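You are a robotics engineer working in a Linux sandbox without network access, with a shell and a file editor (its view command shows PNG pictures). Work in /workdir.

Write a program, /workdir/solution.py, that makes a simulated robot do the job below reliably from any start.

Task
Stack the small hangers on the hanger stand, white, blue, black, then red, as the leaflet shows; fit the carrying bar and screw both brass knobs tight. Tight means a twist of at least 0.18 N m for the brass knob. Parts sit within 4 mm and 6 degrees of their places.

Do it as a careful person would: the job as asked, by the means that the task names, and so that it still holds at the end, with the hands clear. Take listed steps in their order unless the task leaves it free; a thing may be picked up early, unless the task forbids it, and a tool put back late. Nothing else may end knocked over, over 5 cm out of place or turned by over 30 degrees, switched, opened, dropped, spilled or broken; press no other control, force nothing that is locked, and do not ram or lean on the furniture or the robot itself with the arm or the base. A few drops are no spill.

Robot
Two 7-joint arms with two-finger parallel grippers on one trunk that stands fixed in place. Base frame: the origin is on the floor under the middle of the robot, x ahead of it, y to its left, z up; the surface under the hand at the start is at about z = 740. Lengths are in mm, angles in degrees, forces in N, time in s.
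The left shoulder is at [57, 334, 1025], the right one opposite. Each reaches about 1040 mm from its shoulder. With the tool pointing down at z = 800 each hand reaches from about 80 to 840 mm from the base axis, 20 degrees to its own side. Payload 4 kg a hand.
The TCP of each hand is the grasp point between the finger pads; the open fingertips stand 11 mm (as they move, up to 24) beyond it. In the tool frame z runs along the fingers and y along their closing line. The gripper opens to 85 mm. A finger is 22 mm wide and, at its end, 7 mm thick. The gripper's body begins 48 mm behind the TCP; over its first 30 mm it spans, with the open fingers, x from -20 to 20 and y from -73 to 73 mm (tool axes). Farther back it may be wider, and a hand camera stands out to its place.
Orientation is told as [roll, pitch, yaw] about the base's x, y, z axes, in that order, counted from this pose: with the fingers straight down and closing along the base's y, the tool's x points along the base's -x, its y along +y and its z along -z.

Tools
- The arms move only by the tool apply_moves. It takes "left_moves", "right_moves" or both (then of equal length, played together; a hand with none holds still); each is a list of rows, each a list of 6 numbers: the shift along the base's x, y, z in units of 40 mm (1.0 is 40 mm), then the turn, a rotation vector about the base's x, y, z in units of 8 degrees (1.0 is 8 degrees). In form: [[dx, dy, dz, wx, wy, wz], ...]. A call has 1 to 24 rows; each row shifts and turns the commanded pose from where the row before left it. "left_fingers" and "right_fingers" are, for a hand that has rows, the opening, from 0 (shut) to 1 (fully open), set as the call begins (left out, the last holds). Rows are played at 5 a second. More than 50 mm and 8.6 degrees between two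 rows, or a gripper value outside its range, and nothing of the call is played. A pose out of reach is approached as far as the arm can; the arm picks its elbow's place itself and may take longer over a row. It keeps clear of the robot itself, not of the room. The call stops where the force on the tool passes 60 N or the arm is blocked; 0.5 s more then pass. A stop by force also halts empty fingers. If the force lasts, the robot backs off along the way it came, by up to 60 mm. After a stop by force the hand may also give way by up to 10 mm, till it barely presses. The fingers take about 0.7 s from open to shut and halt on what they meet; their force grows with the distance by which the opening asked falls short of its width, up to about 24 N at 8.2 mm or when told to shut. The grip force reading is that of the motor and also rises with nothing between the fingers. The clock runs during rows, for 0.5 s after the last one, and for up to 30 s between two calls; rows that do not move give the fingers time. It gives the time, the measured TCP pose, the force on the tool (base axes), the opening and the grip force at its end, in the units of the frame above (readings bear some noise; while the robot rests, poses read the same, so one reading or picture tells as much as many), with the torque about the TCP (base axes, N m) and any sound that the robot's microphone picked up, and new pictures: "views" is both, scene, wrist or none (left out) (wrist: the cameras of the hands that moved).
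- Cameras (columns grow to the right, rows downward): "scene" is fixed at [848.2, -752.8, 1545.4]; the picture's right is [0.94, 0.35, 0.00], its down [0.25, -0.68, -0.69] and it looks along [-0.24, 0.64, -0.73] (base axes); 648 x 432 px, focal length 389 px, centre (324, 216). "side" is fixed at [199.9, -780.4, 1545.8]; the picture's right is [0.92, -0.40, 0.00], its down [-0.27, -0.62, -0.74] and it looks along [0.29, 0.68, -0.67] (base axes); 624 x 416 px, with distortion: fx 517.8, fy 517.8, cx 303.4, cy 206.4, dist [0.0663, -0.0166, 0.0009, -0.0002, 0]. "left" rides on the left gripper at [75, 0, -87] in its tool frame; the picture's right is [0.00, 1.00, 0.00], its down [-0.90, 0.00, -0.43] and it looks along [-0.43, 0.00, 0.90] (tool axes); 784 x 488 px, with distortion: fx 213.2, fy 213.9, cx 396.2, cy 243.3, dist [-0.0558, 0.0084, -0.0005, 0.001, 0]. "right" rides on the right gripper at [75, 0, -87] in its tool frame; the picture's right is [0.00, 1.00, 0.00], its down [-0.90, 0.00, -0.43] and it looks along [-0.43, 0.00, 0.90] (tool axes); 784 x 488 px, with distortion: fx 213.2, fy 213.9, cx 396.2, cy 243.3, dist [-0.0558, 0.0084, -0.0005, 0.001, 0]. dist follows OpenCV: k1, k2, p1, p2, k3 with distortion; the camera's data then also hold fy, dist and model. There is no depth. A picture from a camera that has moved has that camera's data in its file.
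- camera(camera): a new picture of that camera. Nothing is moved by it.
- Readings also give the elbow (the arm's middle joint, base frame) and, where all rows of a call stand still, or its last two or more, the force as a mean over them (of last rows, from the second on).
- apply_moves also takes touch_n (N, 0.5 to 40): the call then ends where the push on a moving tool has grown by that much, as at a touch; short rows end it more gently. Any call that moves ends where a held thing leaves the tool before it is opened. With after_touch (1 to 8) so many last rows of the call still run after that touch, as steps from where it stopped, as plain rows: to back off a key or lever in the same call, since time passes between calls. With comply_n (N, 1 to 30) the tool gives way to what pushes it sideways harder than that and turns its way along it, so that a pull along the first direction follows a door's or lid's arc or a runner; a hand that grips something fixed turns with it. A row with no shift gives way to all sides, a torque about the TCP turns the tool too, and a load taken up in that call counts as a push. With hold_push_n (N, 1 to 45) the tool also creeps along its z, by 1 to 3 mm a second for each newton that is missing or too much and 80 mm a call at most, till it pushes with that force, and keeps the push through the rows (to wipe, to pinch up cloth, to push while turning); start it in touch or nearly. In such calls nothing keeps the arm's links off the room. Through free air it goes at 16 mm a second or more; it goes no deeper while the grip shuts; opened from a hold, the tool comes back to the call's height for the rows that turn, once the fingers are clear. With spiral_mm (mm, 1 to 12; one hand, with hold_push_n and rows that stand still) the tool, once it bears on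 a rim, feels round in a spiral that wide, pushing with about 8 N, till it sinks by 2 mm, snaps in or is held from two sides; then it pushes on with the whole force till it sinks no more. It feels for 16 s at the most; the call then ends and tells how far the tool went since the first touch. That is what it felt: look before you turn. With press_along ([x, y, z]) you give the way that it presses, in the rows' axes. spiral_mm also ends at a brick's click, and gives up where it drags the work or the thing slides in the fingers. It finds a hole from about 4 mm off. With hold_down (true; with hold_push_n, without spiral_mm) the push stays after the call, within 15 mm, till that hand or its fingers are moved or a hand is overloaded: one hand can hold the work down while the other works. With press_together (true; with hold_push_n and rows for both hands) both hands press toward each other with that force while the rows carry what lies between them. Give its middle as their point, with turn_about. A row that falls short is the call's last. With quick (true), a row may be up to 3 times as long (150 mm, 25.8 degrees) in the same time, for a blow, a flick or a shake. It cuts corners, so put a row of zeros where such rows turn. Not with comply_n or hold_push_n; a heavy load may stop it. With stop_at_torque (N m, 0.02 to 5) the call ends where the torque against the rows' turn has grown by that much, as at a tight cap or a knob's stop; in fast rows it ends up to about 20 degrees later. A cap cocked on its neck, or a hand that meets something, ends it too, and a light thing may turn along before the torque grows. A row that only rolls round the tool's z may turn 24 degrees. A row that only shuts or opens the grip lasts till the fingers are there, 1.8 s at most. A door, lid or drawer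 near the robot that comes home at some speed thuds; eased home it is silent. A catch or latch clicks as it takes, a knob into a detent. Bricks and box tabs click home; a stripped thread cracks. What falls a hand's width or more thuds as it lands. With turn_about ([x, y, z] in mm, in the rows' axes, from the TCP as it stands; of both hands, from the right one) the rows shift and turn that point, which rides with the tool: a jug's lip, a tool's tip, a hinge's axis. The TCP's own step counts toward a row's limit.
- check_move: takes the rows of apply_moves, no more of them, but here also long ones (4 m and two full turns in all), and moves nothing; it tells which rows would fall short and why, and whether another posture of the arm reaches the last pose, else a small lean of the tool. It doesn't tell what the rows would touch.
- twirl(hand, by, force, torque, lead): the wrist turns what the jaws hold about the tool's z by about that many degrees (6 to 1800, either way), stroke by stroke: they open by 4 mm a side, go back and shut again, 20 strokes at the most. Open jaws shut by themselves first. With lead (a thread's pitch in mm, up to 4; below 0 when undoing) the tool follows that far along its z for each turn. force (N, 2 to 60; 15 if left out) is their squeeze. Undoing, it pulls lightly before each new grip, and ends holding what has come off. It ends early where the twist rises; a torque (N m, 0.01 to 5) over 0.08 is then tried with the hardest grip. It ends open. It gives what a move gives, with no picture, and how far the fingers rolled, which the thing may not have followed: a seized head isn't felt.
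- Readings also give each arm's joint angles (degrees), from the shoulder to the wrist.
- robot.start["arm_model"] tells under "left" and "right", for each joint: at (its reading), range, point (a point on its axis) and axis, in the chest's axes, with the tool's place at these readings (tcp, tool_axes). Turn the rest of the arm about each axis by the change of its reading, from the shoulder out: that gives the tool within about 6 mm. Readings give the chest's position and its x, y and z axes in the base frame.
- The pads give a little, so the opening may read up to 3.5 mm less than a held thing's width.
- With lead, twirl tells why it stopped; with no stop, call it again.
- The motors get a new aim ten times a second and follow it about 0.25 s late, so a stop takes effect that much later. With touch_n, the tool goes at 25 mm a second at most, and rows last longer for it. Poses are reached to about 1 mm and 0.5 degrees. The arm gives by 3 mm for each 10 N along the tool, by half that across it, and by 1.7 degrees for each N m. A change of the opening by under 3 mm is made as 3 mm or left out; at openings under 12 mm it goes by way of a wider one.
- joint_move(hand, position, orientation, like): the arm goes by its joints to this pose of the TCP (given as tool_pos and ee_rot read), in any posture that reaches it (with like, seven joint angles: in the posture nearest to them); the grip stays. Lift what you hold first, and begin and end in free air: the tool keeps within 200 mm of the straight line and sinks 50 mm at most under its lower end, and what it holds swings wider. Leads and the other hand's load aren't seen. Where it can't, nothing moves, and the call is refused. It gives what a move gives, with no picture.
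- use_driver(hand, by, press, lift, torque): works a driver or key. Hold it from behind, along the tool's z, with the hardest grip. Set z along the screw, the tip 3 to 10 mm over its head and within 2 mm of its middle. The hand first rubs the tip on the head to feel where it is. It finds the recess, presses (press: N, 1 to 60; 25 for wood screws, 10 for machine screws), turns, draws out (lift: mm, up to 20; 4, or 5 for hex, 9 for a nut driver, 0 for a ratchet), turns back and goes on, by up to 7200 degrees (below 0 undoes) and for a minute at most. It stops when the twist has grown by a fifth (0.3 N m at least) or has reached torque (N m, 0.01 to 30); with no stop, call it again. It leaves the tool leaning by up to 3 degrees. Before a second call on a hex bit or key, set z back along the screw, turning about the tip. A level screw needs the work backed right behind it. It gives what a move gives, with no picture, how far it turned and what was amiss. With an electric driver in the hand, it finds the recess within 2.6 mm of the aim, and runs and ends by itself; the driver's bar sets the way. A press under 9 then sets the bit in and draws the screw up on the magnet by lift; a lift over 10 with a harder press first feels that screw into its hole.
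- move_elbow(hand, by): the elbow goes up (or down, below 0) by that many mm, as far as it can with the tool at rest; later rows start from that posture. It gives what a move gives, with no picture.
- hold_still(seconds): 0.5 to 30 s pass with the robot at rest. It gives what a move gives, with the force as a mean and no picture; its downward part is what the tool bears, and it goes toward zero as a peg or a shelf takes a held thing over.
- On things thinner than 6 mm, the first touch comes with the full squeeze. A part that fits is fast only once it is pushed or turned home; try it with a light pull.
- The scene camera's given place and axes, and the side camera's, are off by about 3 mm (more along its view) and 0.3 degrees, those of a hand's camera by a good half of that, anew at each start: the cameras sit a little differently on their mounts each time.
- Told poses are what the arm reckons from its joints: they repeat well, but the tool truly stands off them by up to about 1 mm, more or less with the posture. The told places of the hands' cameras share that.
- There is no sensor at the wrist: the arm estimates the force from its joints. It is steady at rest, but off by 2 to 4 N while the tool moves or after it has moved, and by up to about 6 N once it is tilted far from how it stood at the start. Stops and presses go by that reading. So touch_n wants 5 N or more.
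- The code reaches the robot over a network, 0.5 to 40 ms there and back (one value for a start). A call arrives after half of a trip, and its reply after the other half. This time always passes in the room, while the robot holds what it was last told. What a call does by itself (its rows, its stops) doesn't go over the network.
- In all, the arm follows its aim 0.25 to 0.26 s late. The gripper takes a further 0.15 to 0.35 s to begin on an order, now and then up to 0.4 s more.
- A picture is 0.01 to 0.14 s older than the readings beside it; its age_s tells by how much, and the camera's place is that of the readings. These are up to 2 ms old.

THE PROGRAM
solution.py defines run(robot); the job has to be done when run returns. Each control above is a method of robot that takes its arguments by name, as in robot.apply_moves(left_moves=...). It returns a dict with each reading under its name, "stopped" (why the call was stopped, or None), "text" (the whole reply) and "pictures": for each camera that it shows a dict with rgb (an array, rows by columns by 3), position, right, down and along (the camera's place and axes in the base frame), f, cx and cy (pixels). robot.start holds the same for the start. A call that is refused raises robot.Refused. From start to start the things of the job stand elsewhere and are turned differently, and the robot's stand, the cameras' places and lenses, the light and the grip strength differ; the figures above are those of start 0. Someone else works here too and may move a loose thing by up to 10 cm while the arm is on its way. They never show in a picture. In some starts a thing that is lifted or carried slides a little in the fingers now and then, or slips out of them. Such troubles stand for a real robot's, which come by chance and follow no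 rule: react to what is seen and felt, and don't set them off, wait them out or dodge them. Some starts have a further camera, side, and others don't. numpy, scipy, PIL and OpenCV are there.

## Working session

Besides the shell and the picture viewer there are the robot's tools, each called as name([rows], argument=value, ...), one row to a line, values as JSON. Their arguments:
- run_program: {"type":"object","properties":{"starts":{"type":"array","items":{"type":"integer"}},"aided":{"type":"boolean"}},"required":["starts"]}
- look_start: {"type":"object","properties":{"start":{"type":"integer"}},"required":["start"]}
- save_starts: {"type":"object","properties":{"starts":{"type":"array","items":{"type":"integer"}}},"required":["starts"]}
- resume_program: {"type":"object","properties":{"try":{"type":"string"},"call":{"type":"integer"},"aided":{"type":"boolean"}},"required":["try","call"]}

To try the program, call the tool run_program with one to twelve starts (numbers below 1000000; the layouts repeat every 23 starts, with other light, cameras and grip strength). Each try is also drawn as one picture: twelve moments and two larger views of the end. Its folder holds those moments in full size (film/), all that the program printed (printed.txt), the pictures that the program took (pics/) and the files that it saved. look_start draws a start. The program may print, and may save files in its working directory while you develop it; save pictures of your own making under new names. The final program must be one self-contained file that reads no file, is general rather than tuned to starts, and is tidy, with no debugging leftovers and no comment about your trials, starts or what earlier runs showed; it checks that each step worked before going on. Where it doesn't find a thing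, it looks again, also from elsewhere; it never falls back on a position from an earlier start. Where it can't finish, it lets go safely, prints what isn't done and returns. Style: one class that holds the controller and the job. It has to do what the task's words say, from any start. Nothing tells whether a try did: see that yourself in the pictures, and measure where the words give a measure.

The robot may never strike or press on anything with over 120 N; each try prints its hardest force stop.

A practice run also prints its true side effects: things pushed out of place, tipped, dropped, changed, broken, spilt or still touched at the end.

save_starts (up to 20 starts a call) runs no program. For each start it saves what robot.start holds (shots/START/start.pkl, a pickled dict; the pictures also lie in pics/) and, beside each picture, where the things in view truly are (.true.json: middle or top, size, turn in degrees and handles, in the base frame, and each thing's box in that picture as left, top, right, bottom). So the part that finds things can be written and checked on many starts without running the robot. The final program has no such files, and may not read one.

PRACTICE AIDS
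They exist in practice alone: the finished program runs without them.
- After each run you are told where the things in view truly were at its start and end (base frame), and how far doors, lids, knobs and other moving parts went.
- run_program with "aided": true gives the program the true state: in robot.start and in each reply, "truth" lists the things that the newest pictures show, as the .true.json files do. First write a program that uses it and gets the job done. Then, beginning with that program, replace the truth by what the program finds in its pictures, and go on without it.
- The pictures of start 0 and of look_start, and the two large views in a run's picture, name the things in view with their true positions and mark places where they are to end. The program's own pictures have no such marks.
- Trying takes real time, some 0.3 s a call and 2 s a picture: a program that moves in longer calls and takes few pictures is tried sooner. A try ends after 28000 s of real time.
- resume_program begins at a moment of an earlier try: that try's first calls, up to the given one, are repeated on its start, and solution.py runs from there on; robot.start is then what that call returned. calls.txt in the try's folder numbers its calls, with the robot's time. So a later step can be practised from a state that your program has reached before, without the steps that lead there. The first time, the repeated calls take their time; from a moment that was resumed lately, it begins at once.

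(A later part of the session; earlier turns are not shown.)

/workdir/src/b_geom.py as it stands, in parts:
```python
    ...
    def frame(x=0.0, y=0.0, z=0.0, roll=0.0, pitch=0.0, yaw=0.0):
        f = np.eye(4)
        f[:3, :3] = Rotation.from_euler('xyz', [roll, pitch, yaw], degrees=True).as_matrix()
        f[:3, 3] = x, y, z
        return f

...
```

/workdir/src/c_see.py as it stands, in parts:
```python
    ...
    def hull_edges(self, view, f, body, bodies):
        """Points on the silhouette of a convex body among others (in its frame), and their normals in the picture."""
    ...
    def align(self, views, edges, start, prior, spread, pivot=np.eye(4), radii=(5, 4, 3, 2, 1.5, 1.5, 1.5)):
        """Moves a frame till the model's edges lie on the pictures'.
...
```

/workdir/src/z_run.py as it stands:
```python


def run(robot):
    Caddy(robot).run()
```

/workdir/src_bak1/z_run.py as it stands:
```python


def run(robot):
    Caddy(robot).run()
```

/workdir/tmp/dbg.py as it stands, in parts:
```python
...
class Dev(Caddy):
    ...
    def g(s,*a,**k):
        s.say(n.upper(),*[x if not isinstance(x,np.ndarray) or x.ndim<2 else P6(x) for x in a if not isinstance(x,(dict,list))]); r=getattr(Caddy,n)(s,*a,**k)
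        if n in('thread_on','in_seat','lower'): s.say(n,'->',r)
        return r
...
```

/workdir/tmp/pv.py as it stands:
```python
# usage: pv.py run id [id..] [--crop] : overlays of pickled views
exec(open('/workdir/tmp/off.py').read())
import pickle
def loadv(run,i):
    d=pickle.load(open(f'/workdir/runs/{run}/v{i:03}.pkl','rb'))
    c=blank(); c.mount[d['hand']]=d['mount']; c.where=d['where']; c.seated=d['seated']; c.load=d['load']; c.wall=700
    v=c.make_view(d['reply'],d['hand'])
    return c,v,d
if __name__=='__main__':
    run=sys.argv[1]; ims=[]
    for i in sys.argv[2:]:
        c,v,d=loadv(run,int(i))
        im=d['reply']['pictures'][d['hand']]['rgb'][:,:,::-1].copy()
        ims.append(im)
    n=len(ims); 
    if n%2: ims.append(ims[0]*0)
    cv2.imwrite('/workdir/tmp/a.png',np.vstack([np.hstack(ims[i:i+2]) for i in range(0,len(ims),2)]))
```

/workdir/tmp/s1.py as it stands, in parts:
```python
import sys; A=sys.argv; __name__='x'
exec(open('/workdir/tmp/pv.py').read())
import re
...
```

View /workdir/tmp/a.png

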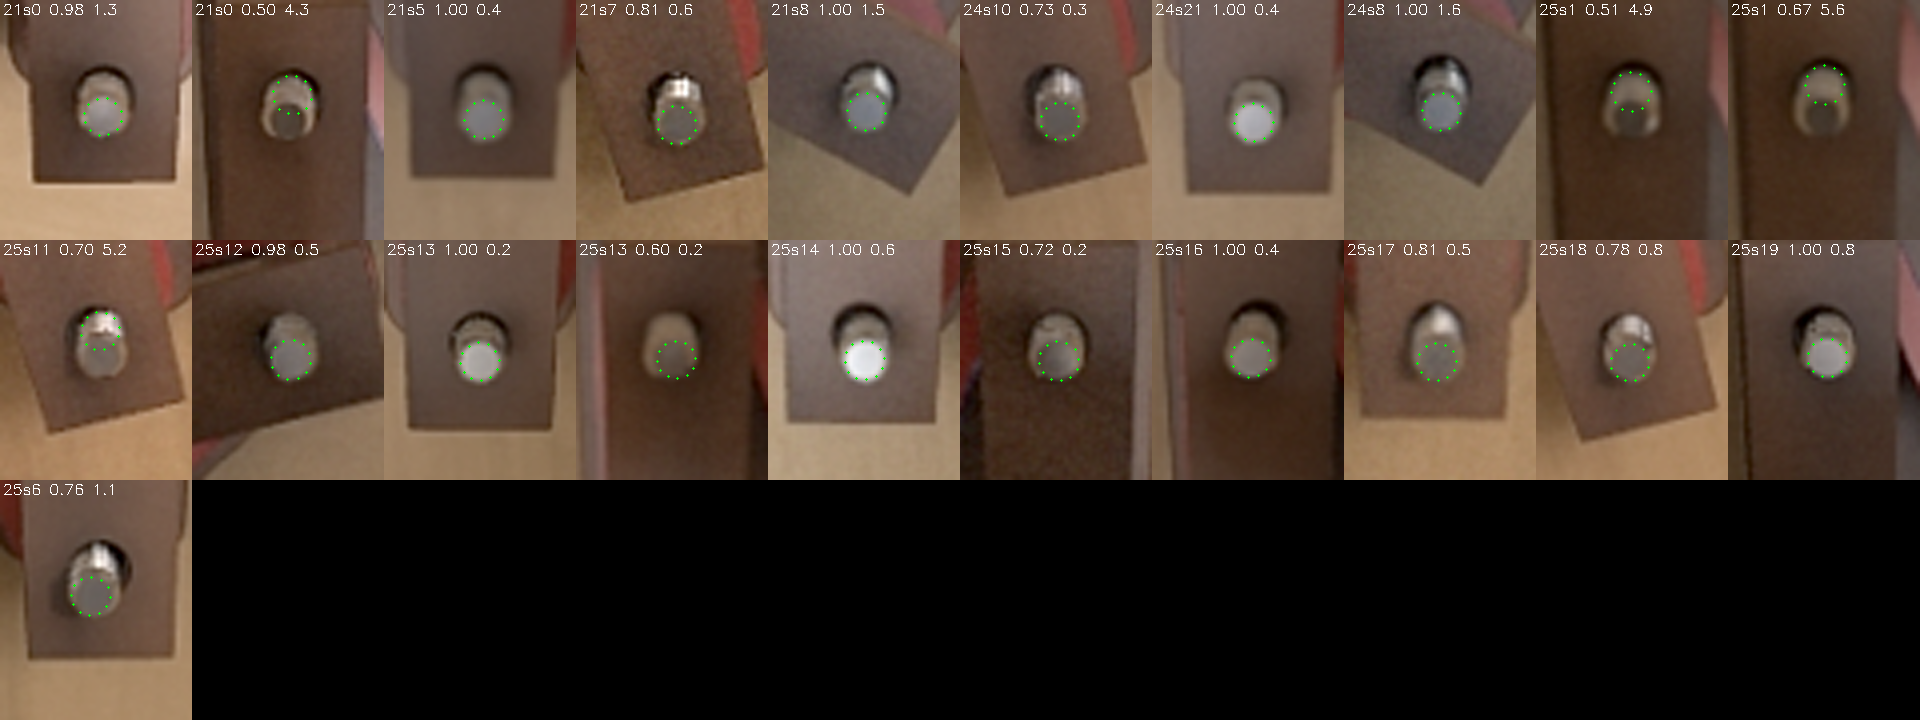

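```bash
cd /workdir; cat > tmp/s2.py <<'E'
import sys; A=sys.argv; __name__='x'
exec(open('/workdir/tmp/pv.py').read())
import re
D=[]
for f in sorted(glob.glob('runs/0[12]?_*/log.txt')):
    run=f.split('/')[1]; last=None
    for l in open(f):
        m=re.search(r'fit find_stud stud \[(\d+)\] \[([^\]]*)\] d \[([^\]]*)\].* sh([\d.]+) err \[([^\]]*)\]',l)
        if m:
            c,v,d=loadv(run,int(m[1])); p=np.array(m[2].split(),float); e=np.array(m[5].split(),float); dd=np.array(m[3].split(),float)
            F=c.frame(*p); last=dict(run=run,c=c,v=v,true=p[:3]-e,goal=F@np.linalg.inv(c.frame(*dd)),old=p[:3],drop=None); D.append(last)
def body(*profile):
    a=np.radians(np.linspace(0,360,26)); return np.concatenate([np.c_[r*np.cos(a),r*np.sin(a),np.full(26,z)] for r,z in profile])
def test(label,parts,spread=(3,3,.3,.01,.01,.01),offs=(0,-2.5,2.5),pen=0,radii=(3,2,2,1.5,1.5,1.5)):
    E=[];S=[]
    for x in D:
        c,v=x['c'],x['v']
        def edges(f,view):
            G=[(*c.hull_edges(view,f,b,[]),co) for b,co in parts]
            return np.concatenate([g[0] for g in G]),np.concatenate([g[1] for g in G]),np.concatenate([np.tile(np.float32(g[2]),(len(g[0]),1)) for g in G])
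        fits=[c.align([v],edges,c.frame(a,b)@x['goal'],x['goal'],spread,radii=radii) for a,b in itertools.product(offs,repeat=2)]
        f,n,sh=max(fits,key=lambda r:r[2]-pen*np.sum((r[0]-x['goal'])[:2,3]**2))
        T=v['tool'][:3,:3]
        E.append(np.r_[((f[:3,3]-x['true'])@T)[:2],((f[:3,3]-x['old'])@T)[:2]]); S.append(sh)
    E=np.array(E); r=np.hypot(E[:,0],E[:,1]); good=np.hypot(E[:,2],E[:,3])<2.5
    print(label,len(E),'out',[(D[i]['run'],round(r[i],1),round(S[i],2)) for i in np.where(r>2.3)[0]],'mean',E[r<2.3,:2].mean(0),'sd',E[r<2.3,:2].std(0),'vs old',E[good,2:].mean(0),E[good,2:].std(0),'share min %.2f med %.2f'%(min(S),np.median(S)),flush=True)
P=np.array([((x['goal'][:3,3]-x['true'])@x['v']['tool'][:3,:3])[:2] for x in D]); print('prior',P.std(0),np.abs(P).max(0))
disc=body((3,13)); sil=body((4,0),(4,12),(3,13)); hole=body((5,0))
test('old',[(disc,(-1,0,.8))],(5,5,.3,.01,.01,.01),(0,-3,3))
test('disc any',[(disc,(0,0,0))])
test('sil',[(sil,(0,.5,.5))])
test('sil+disc any',[(sil,(0,.5,.5)),(disc,(0,0,0))])
test('sil+disc steel',[(sil,(0,.5,.5)),(disc,(-1,0,.8))])
test('sil blue+disc any',[(sil,(-.5,0,.8)),(disc,(0,0,0))])
test('sil+disc any+hole',[(sil,(0,.5,.5)),(disc,(0,0,0)),(hole,(0,0,0))])
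E
python3 tmp/s2.py
```

```text
prior [17.05  1.5 ] [52.41  4.2 ]
old 77 out [('019_start2', np.float64(47.2), np.float64(0.0)), ('019_start2', np.float64(49.8), np.float64(0.0)), ('019_start2', np.float64(48.2), np.float64(0.0)), ('019_start2', np.float64(51.9), np.float64(0.02)), ('019_start2', np.float64(47.8), np.float64(0.0)), ('019_start2', np.float64(47.8), np.float64(0.0)), ('019_start2', np.float64(47.0), np.float64(0.0)), ('019_start2', np.float64(52.5), np.float64(0.0)), ('019_start2', np.float64(47.1), np.float64(0.01)), ('019_start2', np.float64(51.8), np.float64(0.0)), ('019_start2', np.float64(49.0), np.float64(0.0)), ('021_start0', np.float64(4.3), np.float64(0.5)), ('025_start1', np.float64(4.9), np.float64(0.51)), ('025_start1', np.float64(5.5), np.float64(0.66)), ('025_start1', np.float64(5.4), np.float64(0.62)), ('025_start1', np.float64(5.5), np.float64(0.55)), ('025_start1', np.float64(4.5), np.float64(0.58)), ('025_start1', np.float64(4.5), np.float64(0.6)), ('025_start1', np.float64(4.6), np.float64(0.61)), ('025_start1', np.float64(5.4), np.float64(0.74)), ('025_start11', np.float64(5.2), np.float64(0.7))] mean [-0.02  0.12] sd [0.59 0.71] vs old [-0.31 -0.09] [0.49 0.28] share min 0.00 med 0.90
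disc any 77 out [('019_start2', np.float64(47.1), np.float64(0.04)), ('019_start2', np.float64(49.3), np.float64(0.13)), ('019_start2', np.float64(48.4), np.float64(0.05)), ('019_start2', np.float64(51.7), np.float64(0.11)), ('019_start2', np.float64(47.8), np.float64(0.02)), ('019_start2', np.float64(47.3), np.float64(0.04)), ('019_start2', np.float64(47.5), np.float64(0.06)), ('019_start2', np.float64(53.4), np.float64(0.1)), ('019_start2', np.float64(46.7), np.float64(0.07)), ('019_start2', np.float64(52.1), np.float64(0.02)), ('019_start2', np.float64(49.1), np.float64(0.21)), ('024_start8', np.float64(2.5), np.float64(0.72))] mean [0.13 0.06] sd [0.52 0.69] vs old [-0.28 -0.02] [0.61 0.53] share min 0.02 med 0.89
sil 77 out [('019_start2', np.float64(47.3), np.float64(0.02)), ('019_start2', np.float64(50.3), np.float64(0.05)), ('019_start2', np.float64(47.5), np.float64(0.04)), ('019_start2', np.float64(50.2), np.float64(0.06)), ('019_start2', np.float64(47.7), np.float64(0.02)), ('019_start2', np.float64(47.8), np.float64(0.02)), ('019_start2', np.float64(47.7), np.float64(0.05)), ('019_start2', np.float64(52.3), np.float64(0.03)), ('019_start2', np.float64(47.4), np.float64(0.12)), ('019_start2', np.float64(52.3), np.float64(0.24)), ('019_start2', np.float64(49.4), np.float64(0.22))] mean [0.43 0.18] sd [0.56 0.66] vs old [0.03 0.04] [0.52 0.34] share min 0.02 med 0.92
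sil+disc any 77 out [('019_start2', np.float64(49.1), np.float64(0.04)), ('019_start2', np.float64(49.3), np.float64(0.07)), ('019_start2', np.float64(48.7), np.float64(0.03)), ('019_start2', np.float64(51.5), np.float64(0.07)), ('019_start2', np.float64(47.8), np.float64(0.02)), ('019_start2', np.float64(49.1), np.float64(0.04)), ('019_start2', np.float64(47.8), np.float64(0.06)), ('019_start2', np.float64(53.5), np.float64(0.06)), ('019_start2', np.float64(49.0), np.float64(0.1)), ('019_start2', np.float64(53.1), np.float64(0.17)), ('019_start2', np.float64(50.1), np.float64(0.17))] mean [0.2  0.14] sd [0.56 0.64] vs old [-0.12  0.01] [0.7  0.33] share min 0.02 med 0.85
sil+disc steel 77 out [('019_start2', np.float64(47.4), np.float64(0.01)), ('019_start2', np.float64(50.3), np.float64(0.03)), ('019_start2', np.float64(47.5), np.float64(0.02)), ('019_start2', np.float64(50.5), np.float64(0.03)), ('019_start2', np.float64(47.7), np.float64(0.01)), ('019_start2', np.float64(47.8), np.float64(0.01)), ('019_start2', np.float64(47.7), np.float64(0.03)), ('019_start2', np.float64(52.3), np.float64(0.01)), ('019_start2', np.float64(47.5), np.float64(0.07)), ('019_start2', np.float64(52.3), np.float64(0.12)), ('019_start2', np.float64(48.9), np.float64(0.13))] mean [0.22 0.12] sd [0.55 0.65] vs old [-0.18 -0.03] [0.52 0.31] share min 0.01 med 0.85
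sil blue+disc any 77 out [('019_start2', np.float64(47.2), np.float64(0.02)), ('019_start2', np.float64(49.3), np.float64(0.07)), ('019_start2', np.float64(48.7), np.float64(0.02)), ('019_start2', np.float64(52.5), np.float64(0.06)), ('019_start2', np.float64(47.8), np.float64(0.01)), ('019_start2', np.float64(47.8), np.float64(0.02)), ('019_start2', np.float64(47.6), np.float64(0.03)), ('019_start2', np.float64(53.5), np.float64(0.05)), ('019_start2', np.float64(46.7), np.float64(0.05)), ('019_start2', np.float64(52.8), np.float64(0.16)), ('019_start2', np.float64(49.7), np.float64(0.15))] mean [0.23 0.11] sd [0.55 0.63] vs old [-0.15 -0.03] [0.59 0.38] share min 0.01 med 0.83
sil+disc any+hole 77 out [('019_start2', np.float64(47.8), np.float64(0.03)), ('019_start2', np.float64(48.9), np.float64(0.06)), ('019_start2', np.float64(47.4), np.float64(0.04)), ('019_start2', np.float64(51.0), np.float64(0.07)), ('019_start2', np.float64(47.8), np.float64(0.02)), ('019_start2', np.float64(49.1), np.float64(0.06)), ('019_start2', np.float64(47.9), np.float64(0.05)), ('019_start2', np.float64(53.5), np.float64(0.06)), ('019_start2', np.float64(49.6), np.float64(0.16)), ('019_start2', np.float64(52.5), np.float64(0.16)), ('019_start2', np.float64(48.6), np.float64(0.17))] mean [0.15 0.07] sd [0.58 0.64] vs old [-0.24 -0.06] [0.56 0.4 ] share min 0.02 med 0.72
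```

```bash
cd /workdir; ls; ls src tmp runs | head -200; wc -l src/*.py; cat mk.sh
```

```text
__pycache__
mk.sh
pics
runs
shots
solution.py
src
src_bak1
start0
tmp
runs:
003_start0
004_start0
005_start0
006_start0
007_start0
008_start0
009_start0
010_start0
011_start0
012_start0
012_start1
012_start10
012_start11
012_start12
012_start13
012_start14
012_start15
012_start16
012_start17
012_start18
012_start19
012_start2
012_start20
012_start21
012_start22
012_start3
012_start4
012_start5
012_start6
012_start7
012_start8
012_start9
013_start12
013_start13
013_start14
013_start15
013_start16
013_start17
013_start18
013_start19
013_start20
013_start21
013_start22
014_start9
015_start1
015_start2
015_start3
015_start9
016_start3
017_start1
017_start2
017_start3
017_start9
018_start2
019_start2
020_start2
021_start0
021_start10
021_start15
021_start5
021_start7
021_start8
022_start7
023_start7
024_start10
024_start12
024_start15
024_start17
024_start21
024_start8
025_start1
025_start11
025_start12
025_start13
025_start14
025_start15
025_start16
025_start17
025_start18
025_start19
025_start4
025_start6

src:
a_head.py
a_init.py
b_geom.py
c_see.py
d_move.py
e_plan.py
f_find.py
g_job.py
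z_run.py

tmp:
a.png
b.png
ba0.pkl
ba12.pkl
base.py
c1.py
c2.py
col.py
dbg.py
e1.py
e2.py
e3.py
k1.py
k2.py
k3.py
k4.py
k5.py
k6.py
k7.py
kin.py
kv.pkl
lg.sh
m1.py
m2.py
m3.py
mkres.py
ms.sh
o1.txt
o2.txt
off.py
plan.py
pv.py
q1.py
room0.pkl
room1.pkl
room10.pkl
room11.pkl
room12.pkl
room13.pkl
room14.pkl
room15.pkl
room16.pkl
room17.pkl
room18.pkl
room19.pkl
room2.pkl
room20.pkl
room21.pkl
room22.pkl
room3.pkl
room4.pkl
room5.pkl
room6.pkl
room7.pkl
room8.pkl
room9.pkl
s1.py
s2.py
sheet.py
sheet0.png
sheet1.png
sheet2.png
sheet3.png
sub.py
t1.py
t10.py
t2.py
t3.py
t4.py
t5.py
t6.py
t7.py
t8.py
t9.py
truth.py
v_b0.png
v_b1.png
v_k0.png
v_k1.png
v_p0.png
v_p1.png
v_p2.png
v_p3.png
v_s0.png
v_s1.png
v_s2.png
v_w0.png
v_w1.png
v_w2.png
v_w3.png
v_w4.png
vis.py
x.py
x0.py
   52 src/a_head.py
   21 src/a_init.py
  105 src/b_geom.py
  267 src/c_see.py
  188 src/d_move.py
  120 src/e_plan.py
  132 src/f_find.py
  378 src/g_job.py
    4 src/z_run.py
 1267 total
#!/bin/bash
cd /workdir; cat src/[a-y]_*.py > solution.py
if [ "$1" = final ]; then cat src/z_run.py >> solution.py; else cat tmp/dbg.py "$@" >> solution.py; fi
python3 -m py_compile solution.py && wc -l solution.py
```

```bash
cd /workdir; cat src/a_head.py src/a_init.py src/b_geom.py src/c_see.py
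```

```text
"""Builds the hanger caddy: four hangers on the stand, the carrying bar, two brass knobs screwed tight.

Lengths are in mm and angles in degrees. A frame is a 4 x 4 matrix. A hand's pose is the vector
(x, y, z, roll, pitch, yaw), with the yaw unwrapped. A part's frame has its origin on the underside, midway
between the posts, holes or corners, x along that line and y toward the hook or the stand's apex.
"""
import itertools

import cv2
import numpy as np
from scipy import fft
from scipy.spatial.transform import Rotation

HANDS = ('left', 'right')
HANGERS = ('white', 'blue', 'black', 'red')
KNOBS = ('first knob', 'second knob')
ORDER = HANGERS + ('bar',) + KNOBS

TABLE = 740.0
POST = 122.0                    # posts, holes and hanger corners lie this far from the middle
PLATE, SHOULDER, STUD = 20.0, 95.0, 121.0       # heights on the stand
PITCH, THREAD = 1.25, 1900      # of the studs, and the least turn by which a knob can reach the bar
TWIST = 0.3                     # N m, asked of the wrist so that the knob is sure to get its 0.18
HEIGHT = {'hanger': 10.0, 'bar': 13.0, 'knob': 23.0, 'stand': PLATE}

CELL = 3.0                      # of the map of the table
MAP_X, MAP_Y = np.arange(200, 1010, CELL), np.arange(-660, 780, CELL)

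# The mix of red, green and blue (in units of the table's) that is higher inside a part than around it.
CONTRAST = {'white': (0, 0, 1), 'blue': (-1, 0, .6), 'black': (-1, 0, 0), 'red': (1, -1.6, 0),
            'wood': (0, -1, 0), 'brass': (.4, .4, -1.2), 'steel': (-1, 0, .8)}

# Edges of a fully open finger pad that the hand's camera sees, in the tool frame.
PAD_EDGES = np.array([[(9.7, 47.5, 10), (9.7, 44, 10)], [(7, 42, 10), (-6, 42.1, 10)],
                      [(-11, 42.8, 4), (-11, 42.8, -24)], [(-10.6, 43.5, -25.9), (-10.6, 45.5, -25.9)]])
# How far a fitted frame may stray: shifts along and turns about x, y and z.
ON_TABLE = (8, 8, 1.5, .15, .15, 4)
IN_HAND = {'hanger': (6, .5, 1, .7, 1.5, .7), 'bar': (6, .5, 1, 1, 1.5, .7), 'knob': (.5, .3, 4, .3, 1, .1)}

TIP = 23.5                      # the fingertips stand this far beyond the TCP when they hold something
OPENING = {'hanger': 28.0, 'bar': 38.0, 'knob': 44.0, 'stand': 36.0}    # of the fingers, to take a part or let it go
WIDTH = {'hanger': 8.0, 'bar': 26.0, 'knob': 28.0}
SIDE = {'left': 1, 'right': -1}
# The hand behind its fingers, as balls (x, y, z, radius) in the tool frame.
HAND_BALLS = np.array([(81, 0, -99, 21), (58, 30, -155, 22), (58, -30, -155, 22), (-50, 10, -100, 24),
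                       (-50, -10, -100, 24), (0, 30, -62, 24), (0, -30, -62, 24), (0, 0, -90, 42), (0, 0, -150, 46),
                       (0, 0, -230, 48), (0, 0, -310, 55)], float)


class Caddy:
    """The controller and the job."""

    def __init__(self, robot):
        self.robot, self.last = robot, robot.start
        self.shapes = self.make_shapes()
        self.mount = {}             # each hand's camera in its tool frame
        self.lens = {}              # and its last view, for its optics
        self.where = {}             # frames of the things that lie or stand somewhere
        self.placed = {}            # frames, in the stand's, of the seats in which parts were let go
        self.seated = {}            # those of them that were then seen there
        self.tight = set()          # the knobs that are screwed home
        self.load = None            # the name of the part in a hand and its frame in the tool's
        self.wall = 520.0           # at the table's left end; taken to be near till it is seen
        self.blind = {}             # costs of grips, by hand and kind, for what the camera can't see of the load
        self.tried = []             # the (part, hand, grip) of each pick that was begun
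        self.shoulder, self.links = {}, {}
        for hand in HANDS:
            model = robot.start['arm_model'][hand]
            joints = np.array([model['point'][1], model['point'][3], model['point'][5], model['tcp']])
            self.shoulder[hand] = robot.start['chest position'] + joints[0] @ np.array(robot.start['chest axes'])
            self.links[hand] = np.linalg.norm(np.diff(joints, axis=0), axis=1)
        self.grips = {kind: self.make_grips(kind) for kind in WIDTH}

    # ------------------------------------------------------------------ frames and shapes

    @staticmethod
    def frame(x=0.0, y=0.0, z=0.0, roll=0.0, pitch=0.0, yaw=0.0):
        f = np.eye(4)
        f[:3, :3] = Rotation.from_euler('xyz', [roll, pitch, yaw], degrees=True).as_matrix()
        f[:3, 3] = x, y, z
        return f

    @classmethod
    def tool(cls, pose):
        """The tool's frame at a hand pose."""
        return cls.frame(*pose) @ np.diag([-1.0, 1.0, -1.0, 1.0])

    @staticmethod
    def poses_of(tools):
        """The hand poses of tool frames, with the yaw still wrapped."""
        turns = Rotation.from_matrix(tools[..., :3, :3].reshape(-1, 3, 3) * (-1, 1, -1))
        return np.c_[tools[..., :3, 3].reshape(-1, 3), turns.as_euler('xyz', degrees=True)]

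    @staticmethod
    def place(f, points):
        return np.asarray(points, float) @ f[:3, :3].T + f[:3, 3]

    @staticmethod
    def heading(f):
        return np.degrees(np.arctan2(f[1, 0], f[0, 0]))

    @staticmethod
    def lean(f):
        return np.degrees(np.arccos(np.clip(f[2, 2], -1, 1)))

    @staticmethod
    def wrap(angle):
        return (angle + 180) % 360 - 180

    @staticmethod
    def kind(name):
        return 'hanger' if name in HANGERS else 'knob' if name in KNOBS else name

    @staticmethod
    def colour(name):
        return name if name in HANGERS else 'brass' if name in KNOBS else 'steel' if name == 'stud' else 'wood'

    @classmethod
    def make_shapes(cls):
        """For each kind of part: its flat outline (rim, normals, distance field) and its round bodies."""
        def arc(x, y, r, start, end):
            a = np.radians(np.linspace(start, end, 2 + int(abs(end - start) / 15)))
            return np.c_[x + r * np.cos(a), y + r * np.sin(a)]

        def body(x, *profile):
            return np.concatenate([np.c_[arc(x, 0, r, 0, 360), np.full(26, z)] for r, z in profile])

        outlines = {
            'hanger': [np.r_[arc(POST, 0, 17, -90, 66), [(19.7, 64.4), (4, 78), (4, 90)], arc(0, 114, 24, -40, 200),
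                             [(-19.5, 103.6), (-15.4, 105.1)], arc(0, 114, 16, 200, -35), [(-4, 94.3), (-4, 78), (-19.7, 64.4)],
                             arc(-POST, 0, 17, 114, 270)],
                       np.r_[arc(POST, 0, 9, 66, -90), arc(-POST, 0, 9, 270, 114), [(-19.5, 56), (19.5, 56)]]],
            'bar': [np.array([(138, -12.8), (138, 12.8), (-138, 12.8), (-138, -12.8)]),
                    arc(POST, 0, 5, 360, 15), arc(-POST, 0, 5, 360, 15)],
            'stand': [np.r_[arc(133, -16, 10, -90, 0), [(143, 20), (30, 82), (-30, 82), (-143, 20)],
                            arc(-133, -16, 10, 180, 270)]],
            'knob': [arc(0, 0, 14, 0, 345)],
            'stud': [arc(0, 0, 4, 0, 345)],
            'leaflet': [np.array([(210, 0), (210, 200), (-210, 200), (-210, 0.0)])]}
        bodies = {'stand': [body(x, (r, low), (r, high)) for x in (POST, -POST)
                            for r, low, high in ((8, PLATE, SHOULDER - 2), (4, SHOULDER, STUD))],
                  'knob': [body(0, (9, 0), (9, 4.8)),
                           body(0, (14, 4.8), (14, 16.8), (13.2, 19.2), (11, 21), (7.5, 22.3), (3, 22.9))],
                  'stud': [body(0, (3, 13))]}
        shapes = {}
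        for kind, loops in outlines.items():
            rim, normals = [], []
            for loop in loops:
                for a, b in zip(loop, np.roll(loop, -1, 0)):
                    length = np.linalg.norm(b - a)
                    n = max(1, round(length))
                    rim.append(a + (np.arange(n)[:, None] + .5) / n * (b - a))
                    normals.append(np.tile([b[1] - a[1], a[0] - b[0]], (n, 1)) / length)
            solid = np.zeros((1001, 1001), np.uint8)
            cv2.fillPoly(solid, [np.round((loop[:, ::-1] + 250) * 32).astype(np.int32) for loop in loops], 1, shift=4)
            field = (cv2.distanceTransform(1 - solid, cv2.DIST_L2, 5) - cv2.distanceTransform(solid, cv2.DIST_L2, 5)) / 2
            shapes[kind] = dict(rim=np.concatenate(rim), normals=np.concatenate(normals), field=field,
                                bodies=bodies.get(kind, []))
        return shapes

    def flat_distance(self, kind, xy):
        """How far points lie outside a part's outline, in its own plane."""
        near = np.clip(xy, -250, 250)
        i = np.round((near + 250) * 2).astype(int)
        return self.shapes[kind]['field'][i[..., 0], i[..., 1]] + np.abs(xy - near).max(-1)

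    def distance(self, name, f, points):
        """About how far points lie from the part with frame f; below 0 inside it."""
        p, kind = (points - f[:3, 3]) @ f[:3, :3], self.kind(name)
        x, y, z = p[..., 0], p[..., 1], p[..., 2]
        if kind == 'leaflet':
            return np.maximum.reduce([.45 * z - .89 * y, np.abs(x) - 215, z - 270])
        d = np.maximum(self.flat_distance(kind, p[..., :2]), np.maximum(-z, z - HEIGHT[kind]))
        if kind == 'stand':
            r = np.hypot(np.abs(x) - POST, y)
            d = np.minimum.reduce([d, np.maximum(r - 8, z - SHOULDER), np.maximum(r - 4, z - STUD)])
        return d

    # ------------------------------------------------------------------ seeing

    @staticmethod
    def project(view, points):
        """Pixel coordinates of points; far outside the picture for those behind or beside the camera."""
        c = (points - view['frame'][:3, 3]) @ view['frame'][:3, :3]
        depth = np.maximum(c[..., 2], 1e-3)
        x, y = np.clip(c[..., 0] / depth, -4, 4), np.clip(c[..., 1] / depth, -4, 4)
        k1, k2, p1, p2, k3 = view['dist']
        r2 = x * x + y * y
        k = 1 + r2 * (k1 + r2 * (k2 + r2 * k3))
        return np.stack([view['f'] * (x * k + 2 * p1 * x * y + p2 * (r2 + 2 * x * x)) + view['cx'],
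                         view['fy'] * (y * k + p1 * (r2 + 2 * y * y) + 2 * p2 * x * y) + view['cy']], -1)

    @staticmethod
    def sample(image, uv, how=cv2.INTER_LINEAR):
        uv = np.clip(uv, -9, 9999).astype(np.float32)
        return cv2.remap(image, uv[..., 0], uv[..., 1], how)

    @staticmethod
    def camera_frame(picture):
        f = np.eye(4)
        f[:3] = np.c_[picture['right'], picture['down'], picture['along'], picture['position']]
        return f

    @staticmethod
    def read_pose(reply, hand):
        return np.r_[reply[hand + '_tool_pos'], reply[hand + '_ee_rot']].astype(float)

    @staticmethod
    def free_pixels(lens, size, gap):
        """1 where the gripper doesn't hide the scene from its own camera."""
        free = np.zeros(size, np.uint8)
        free[3:-3, 3:-3] = 1
        inner = .0041 * gap
        half = np.array([(inner - .015, .07), (inner + .15, .07), (inner + .19, .29), (1.4 * inner + .38, .29),
                         (1.9, 1.2), (0, 1.2), (0, .6), (1.25 * inner - .015, .6), (inner - .015, .25)])
        for side in (1, -1):
            cv2.fillPoly(free, [np.int32(half * (side * lens['f'], lens['fy']) + (lens['cx'], lens['cy']))], 0)
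        return free

    def shows(self, view, points):
        """Which points fall on the view's usable pixels."""
        height, width = view['free'].shape
        u, v = np.clip(self.project(view, points).round(), 0, (width - 1, height - 1)).astype(int).reshape(-1, 2).T
        return view['free'][v, u].reshape(points.shape[:-1]) > 0

    def in_sight(self, view, points, others, margin=2):
        """Which points the view shows, with none of the other things in the way."""
        ray = view['frame'][:3, 3] - points
        reach = np.linalg.norm(ray, axis=1)[:, None]
        sight = points[:, None] + (ray / reach)[:, None] * np.minimum(np.arange(4, 260, 3), reach)[..., None]
        clear = self.shows(view, points)
        for name, f in others.items():
            clear &= self.distance(name, f, sight).min(1) > margin
        return clear

    def make_view(self, reply, hand):
        """A hand's picture with its camera frame, its colours in units of the table's, and its usable pixels."""
        view = {k: v for k, v in reply['pictures'][hand].items() if k in ('f', 'fy', 'cx', 'cy', 'dist')}
        view['tool'] = self.tool(self.read_pose(reply, hand))
        view['frame'] = view['tool'] @ self.mount[hand]
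        rgb = reply['pictures'][hand]['rgb'].astype(np.float32) + 8
        view['free'] = self.free_pixels(view, rgb.shape[:2], reply[hand + '_finger_gap'])
        cells = self.cells(0)[20:-45, 45:-85]
        ray = view['frame'][:3, 3] - cells
        seen = self.shows(view, cells) & (ray[..., 2] > .35 * np.linalg.norm(ray, axis=-1))
        table = self.sample(rgb, self.project(view, cells))[seen] if seen.sum() > 500 else rgb[view['free'] > 0]
        view['rgb'] = cv2.GaussianBlur(rgb / np.median(table, 0), (0, 0), .6)
        return view

    @staticmethod
    def cells(height):
        """The points of the map, so high over the table."""
        return np.stack(np.broadcast_arrays(MAP_X[:, None], MAP_Y, TABLE + height), -1)

    def tones(self, view, points):
        """How the lightness, red and blue that a view shows at a grid of points differ from the table's."""
        log = np.log(self.sample(view['rgb'], self.project(view, points)) + 1e-5)
        return np.stack([log.mean(-1), log[..., 0] - log[..., 1], log[..., 2] - log[..., 1]], -1)

    @staticmethod
    def likeness(tone, colour):
        """From 0 to 1, how much tones look like a colour."""
        def ramp(v, low, high):
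            return np.clip((v - low) / (high - low), 0, 1)

        light, red, blue = np.moveaxis(tone, -1, 0)
        like = {'red': ramp(red, .25, .42), 'blue': ramp(blue - red, .55, .85), 'brass': ramp(-blue, .25, .55),
                'white': ramp(np.minimum(light + blue - red, 3 * light + .3), .25, .55),
                'paper': ramp(blue - red, .12, .28)}
        like['black'] = ramp(1.5 * blue - light - 2 * red, .5, .9) * (1 - like['blue'])
        like['wood'] = ramp(2 * red + blue - light, .25, .5) * (1 - like['red']) * (1 - like['blue'])
        return like[colour]

    def flatten(self, view, height):
        """The view laid on the map: its tones with the uneven light taken out, and each cell's weight."""
        if height not in view:
            cells = self.cells(height)
            ray = view['frame'][:3, 3] - cells
            reach = np.linalg.norm(ray, axis=-1)
            seen = self.shows(view, cells) & (ray[..., 2] > .35 * reach)
            tone = self.tones(view, cells)
            bare = np.float32(seen * np.exp(-((tone / (.35, .07, .1)) ** 2).sum(-1)))
            light = cv2.blur(tone * bare[..., None], (41, 41)) / (cv2.blur(bare, (41, 41))[..., None] + .03)
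            view[height] = tone - light, seen * (200 * ray[..., 2] / reach ** 2) ** 3
        return view[height]

    def colour_map(self, views, colour, height=9):
        """For each cell of the map: 1 where it shows this colour, -1 where it doesn't, 0 where it isn't seen."""
        maps = [self.flatten(view, height) for view in views]
        return (sum((2 * self.likeness(tone, colour) - 1) * weight for tone, weight in maps)
                / (sum(weight for _, weight in maps) + 1e-5))

    def match(self, kind, evidence, allowed=None, headings=None):
        """The flat frame at which a part's outline best explains the map, and how well (1 at best)."""
        if headings is None:
            headings = {'knob': [0], 'bar': range(-180, 0, 3)}.get(kind, range(-180, 180, 3))
        n = {'knob': 10, 'leaflet': 78}.get(kind, 55)
        grid = np.stack(np.meshgrid(*[np.arange(n, -n - 1, -1) * CELL] * 2, indexing='ij'), -1)
        size = [fft.next_fast_len(s + n, True) for s in evidence.shape]
        spectrum = fft.rfft2(np.float32(evidence), size)
        best = (-1, None)
        for heading in headings:
            xy = grid @ self.frame(yaw=heading)[:2, :2]
            d = self.flat_distance(kind, xy)
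            used = xy[..., 1] < (20 if kind == 'leaflet' else np.inf)
            inside, outside = used & (d < 0) & (d > -15), used & (d > 5) & (d < 14)
            pattern = np.float32(inside / inside.sum() - outside / outside.sum()) / 2
            score = fft.irfft2(spectrum * fft.rfft2(pattern, size), size)[n:n + len(MAP_X), n:n + len(MAP_Y)]
            score = score if allowed is None else score * allowed
            i, j = np.unravel_index(score.argmax(), score.shape)
            if score[i, j] > best[0]:
                best = (score[i, j], self.frame(MAP_X[i], MAP_Y[j], TABLE, yaw=heading))
        return best[1], best[0]

    def hull_edges(self, view, f, body, bodies):
        """Points on the silhouette of a convex body among others (in its frame), and their normals in the picture."""
        uv = self.project(view, self.place(f, body))
        ring = cv2.convexHull(np.float32(uv), returnPoints=False).ravel()
        points, normals = [], []
        for a, b in zip(ring, np.roll(ring, -1)):
            step = uv[b] - uv[a]
            length = np.linalg.norm(step) + 1e-6
            n = int(np.clip(length / 2 + .7, 0, 40))
            points.append(body[a] + (np.arange(n)[:, None] + .5) / max(n, 1) * (body[b] - body[a]))
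            normals.append(np.tile([step[1], -step[0]], (n, 1)) / length)
        points, normals = np.concatenate(points), np.concatenate(normals)
        for hull in (cv2.convexHull(np.float32(self.project(view, self.place(f, other)))) for other in bodies):
            outer = [cv2.pointPolygonTest(hull, tuple(p), True) < .5 for p in self.project(view, self.place(f, points))]
            points, normals = points[outer], normals[outer]
        return points, normals

    def visible_edges(self, name, f, view, others):
        """The part's edges that the view shows: points in its frame, normals in the picture, colour contrast."""
        kind, colour = self.kind(name), self.colour(name)
        shape, eye = self.shapes[kind], view['frame'][:3, 3]
        flat = kind not in ('knob', 'stud')
        groups = [(*self.hull_edges(view, f, body, [] if flat else shape['bodies']), (0, 0, 0) if flat else CONTRAST[colour])
                  for body in shape['bodies']]
        if flat:
            rim, out = shape['rim'], shape['normals']
            own_eye = (eye - f[:3, 3]) @ f[:3, :3]
            hole = (np.hypot(np.abs(rim[:, 0]) - POST, rim[:, 1]) < 6) & (kind == 'bar')
            at_foot = (((own_eye[:2] - rim) * out).sum(1) > 0) & (colour != 'white') & ~hole
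            points = np.c_[rim, np.where((own_eye[2] > 0) & at_foot, 0, HEIGHT[kind])]
            along = np.c_[-out[:, 1], out[:, 0], np.zeros(len(out))]
            step = self.project(view, self.place(f, points + along / 2)) - self.project(view, self.place(f, points))
            normals = step[:, ::-1] * (-1, 1) * np.sign(own_eye[2])
            length = np.linalg.norm(normals, axis=1) + 1e-9
            normals /= length[:, None]
            spaced = np.diff(np.cumsum(np.minimum(length * (1 + hole), 2)) // 2, prepend=0) > 0     # evenly in pixels
            groups += [(points[part], normals[part], contrast)
                       for part, contrast in ((spaced & ~hole, CONTRAST[colour]), (spaced & hole, (0, 0, 0)))]
        points, normals = (np.concatenate([g[i] for g in groups]) for i in (0, 1))
        contrast = np.concatenate([np.tile(np.float32(g[2]), (len(g[0]), 1)) for g in groups])
        world = self.place(f, points)
        keep = self.in_sight(view, world, others)
        if flat:
            keep &= self.in_sight(view, world, {name: f}, -1)
        return points[keep], normals[keep], contrast[keep]

    def edge_offsets(self, view, uv, normals, contrast, radius):
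        """How far along each normal the picture's edge lies from the model's, in pixels, and how clear it is."""
        t = np.arange(-2 * radius - 2, 2 * radius + 2.1, .5)
        colours = self.sample(view['rgb'], uv[:, None] + t[:, None] * normals[:, None], cv2.INTER_CUBIC)
        drop = colours[:, :-3] - colours[:, 3:]
        t = t[:-3] + .75
        strength = np.where(contrast.any(1)[:, None], (drop * contrast[:, None]).sum(-1),
                            np.linalg.norm(drop * (1, 1, 1.4), axis=-1) / 2)
        left, mid, right = strength[:, :-2], strength[:, 1:-1], strength[:, 2:]
        peak = (mid >= left) & (mid > right)
        k = (peak * np.sqrt(np.clip(mid, 0, .25)) * np.exp(-(t[1:-1] / radius) ** 2 / 2)).argmax(1)
        left, mid, right, peak = (a[np.arange(len(k)), k] for a in (left, mid, right, peak))
        offset = t[k + 1] + .25 * (right - left) / np.maximum(2 * mid - left - right, 1e-6) * peak
        return offset, peak * np.clip((mid - .02) / .06, 0, 1)

    def align(self, views, edges, start, prior, spread, pivot=np.eye(4), radii=(5, 4, 3, 2, 1.5, 1.5, 1.5)):
        """Moves a frame till the model's edges lie on the pictures'.

        edges(frame, view) gives the edges. The frame stays within about `spread` (three shifts and three turns
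        in the axes of `pivot`, which rides on it) of `prior`. Returns it, the count of edges that agree and their share.
        """
        to_pivot, from_pivot = pivot, np.linalg.inv(pivot)
        nudges = [to_pivot @ self.frame(*d) @ from_pivot for d in np.eye(6) * .1]
        f, found, agree, total = start, None, 0, 0
        for step, radius in enumerate(radii):
            if step % 3 == 0:
                found = [(view, *edges(f, view)) for view in views]
            rows, offsets, clear = [np.zeros((0, 6))], [np.zeros(0)], [np.zeros(0)]
            for view, points, normals, contrast in found:
                if len(points):
                    uv = self.project(view, self.place(f, points))
                    moved = np.stack([self.project(view, self.place(f @ n, points)) for n in nudges], 1)
                    rows.append(((moved - uv[:, None]) * normals[:, None]).sum(-1) / .1)
                    offset, weight = self.edge_offsets(view, uv, normals, contrast, radius)
                    offsets.append(offset)
                    clear.append(weight)
            rows, offsets, clear = np.concatenate(rows), np.concatenate(offsets), np.concatenate(clear)
            off = from_pivot @ np.linalg.inv(prior) @ f @ to_pivot
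            off = np.r_[off[:3, 3], Rotation.from_matrix(off[:3, :3]).as_rotvec(degrees=True)]
            rows, off = np.c_[rows, np.ones(len(rows))], np.r_[off, 0]      # blur makes things look fatter or thinner
            stiff, change, rest = 1 / np.square((*spread, .6)), None, offsets
            for scale in (radius, radius / 2, radius / 3):
                w = clear / (1 + (rest / scale) ** 2) ** 2 / 2
                change = np.linalg.solve(rows.T @ (rows * w[:, None]) + np.diag(stiff), rows.T @ (w * offsets) - stiff * off)
                rest = offsets - rows @ change
            f = f @ to_pivot @ self.frame(*change[:6]) @ from_pivot
            agree, total = (clear * np.exp(-(rest / 1.2) ** 4)).sum(), len(rest)
        return f, agree, agree / max(total, 1)

    def fit(self, name, prior, views, spread, starts=None, ignore=(), **how):
        """The best of the alignments of a part that begin at `starts`."""
        def edges(f, view):
            riders = {part: f @ seat for part, seat in self.seated.items() if name == 'stand'}
            others = {**self.where, **riders, **view.get('load', {})}
            return self.visible_edges(name, f, view, {k: v for k, v in others.items() if k not in (name, *ignore)})

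        fits = []
        for start in starts or [prior]:
            fits.append(self.align(views, edges, start, prior, spread, **how))
            if fits[-1][2] > .95:
                break
        return max(fits, key=lambda result: result[1] * result[2] ** .3)

    def calibrate(self, hand, replies):
        """Finds where the hand's camera really sits, from its pictures of the open finger pads."""
        def edges(f, view):
            points, normals = [], []
            for side in (1, -1):
                for a, b in PAD_EDGES * (1, side, 1):
                    step = np.diff(self.project(view, self.place(f, [a, b])), axis=0)[0]
                    points.append(np.linspace(a, b, 10))
                    normals.append(np.tile(step[::-1] * (-side, side) / np.linalg.norm(step), (10, 1)))
            return np.concatenate(points), np.concatenate(normals), np.tile(np.float32([-.5, -.5, 0]), (80, 1))

        told = np.mean([np.linalg.inv(self.tool(self.read_pose(r, hand))) @ self.camera_frame(r['pictures'][hand])
                        for r in replies], 0)
        told[:3, :3] = Rotation.from_matrix(told[:3, :3]).as_matrix()
        self.mount[hand] = told
        views = [dict(self.make_view(r, hand), frame=told) for r in replies]
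        fits = [self.align(views, edges, self.frame(x, y), np.eye(4), (4, 4, 4, .01, .01, .01))
                for x, y in itertools.product((0, -3, 3), repeat=2)]
        shift, _, share = max(fits, key=lambda result: result[1])
        if share > .4:
            self.mount[hand] = np.linalg.inv(shift) @ told
```

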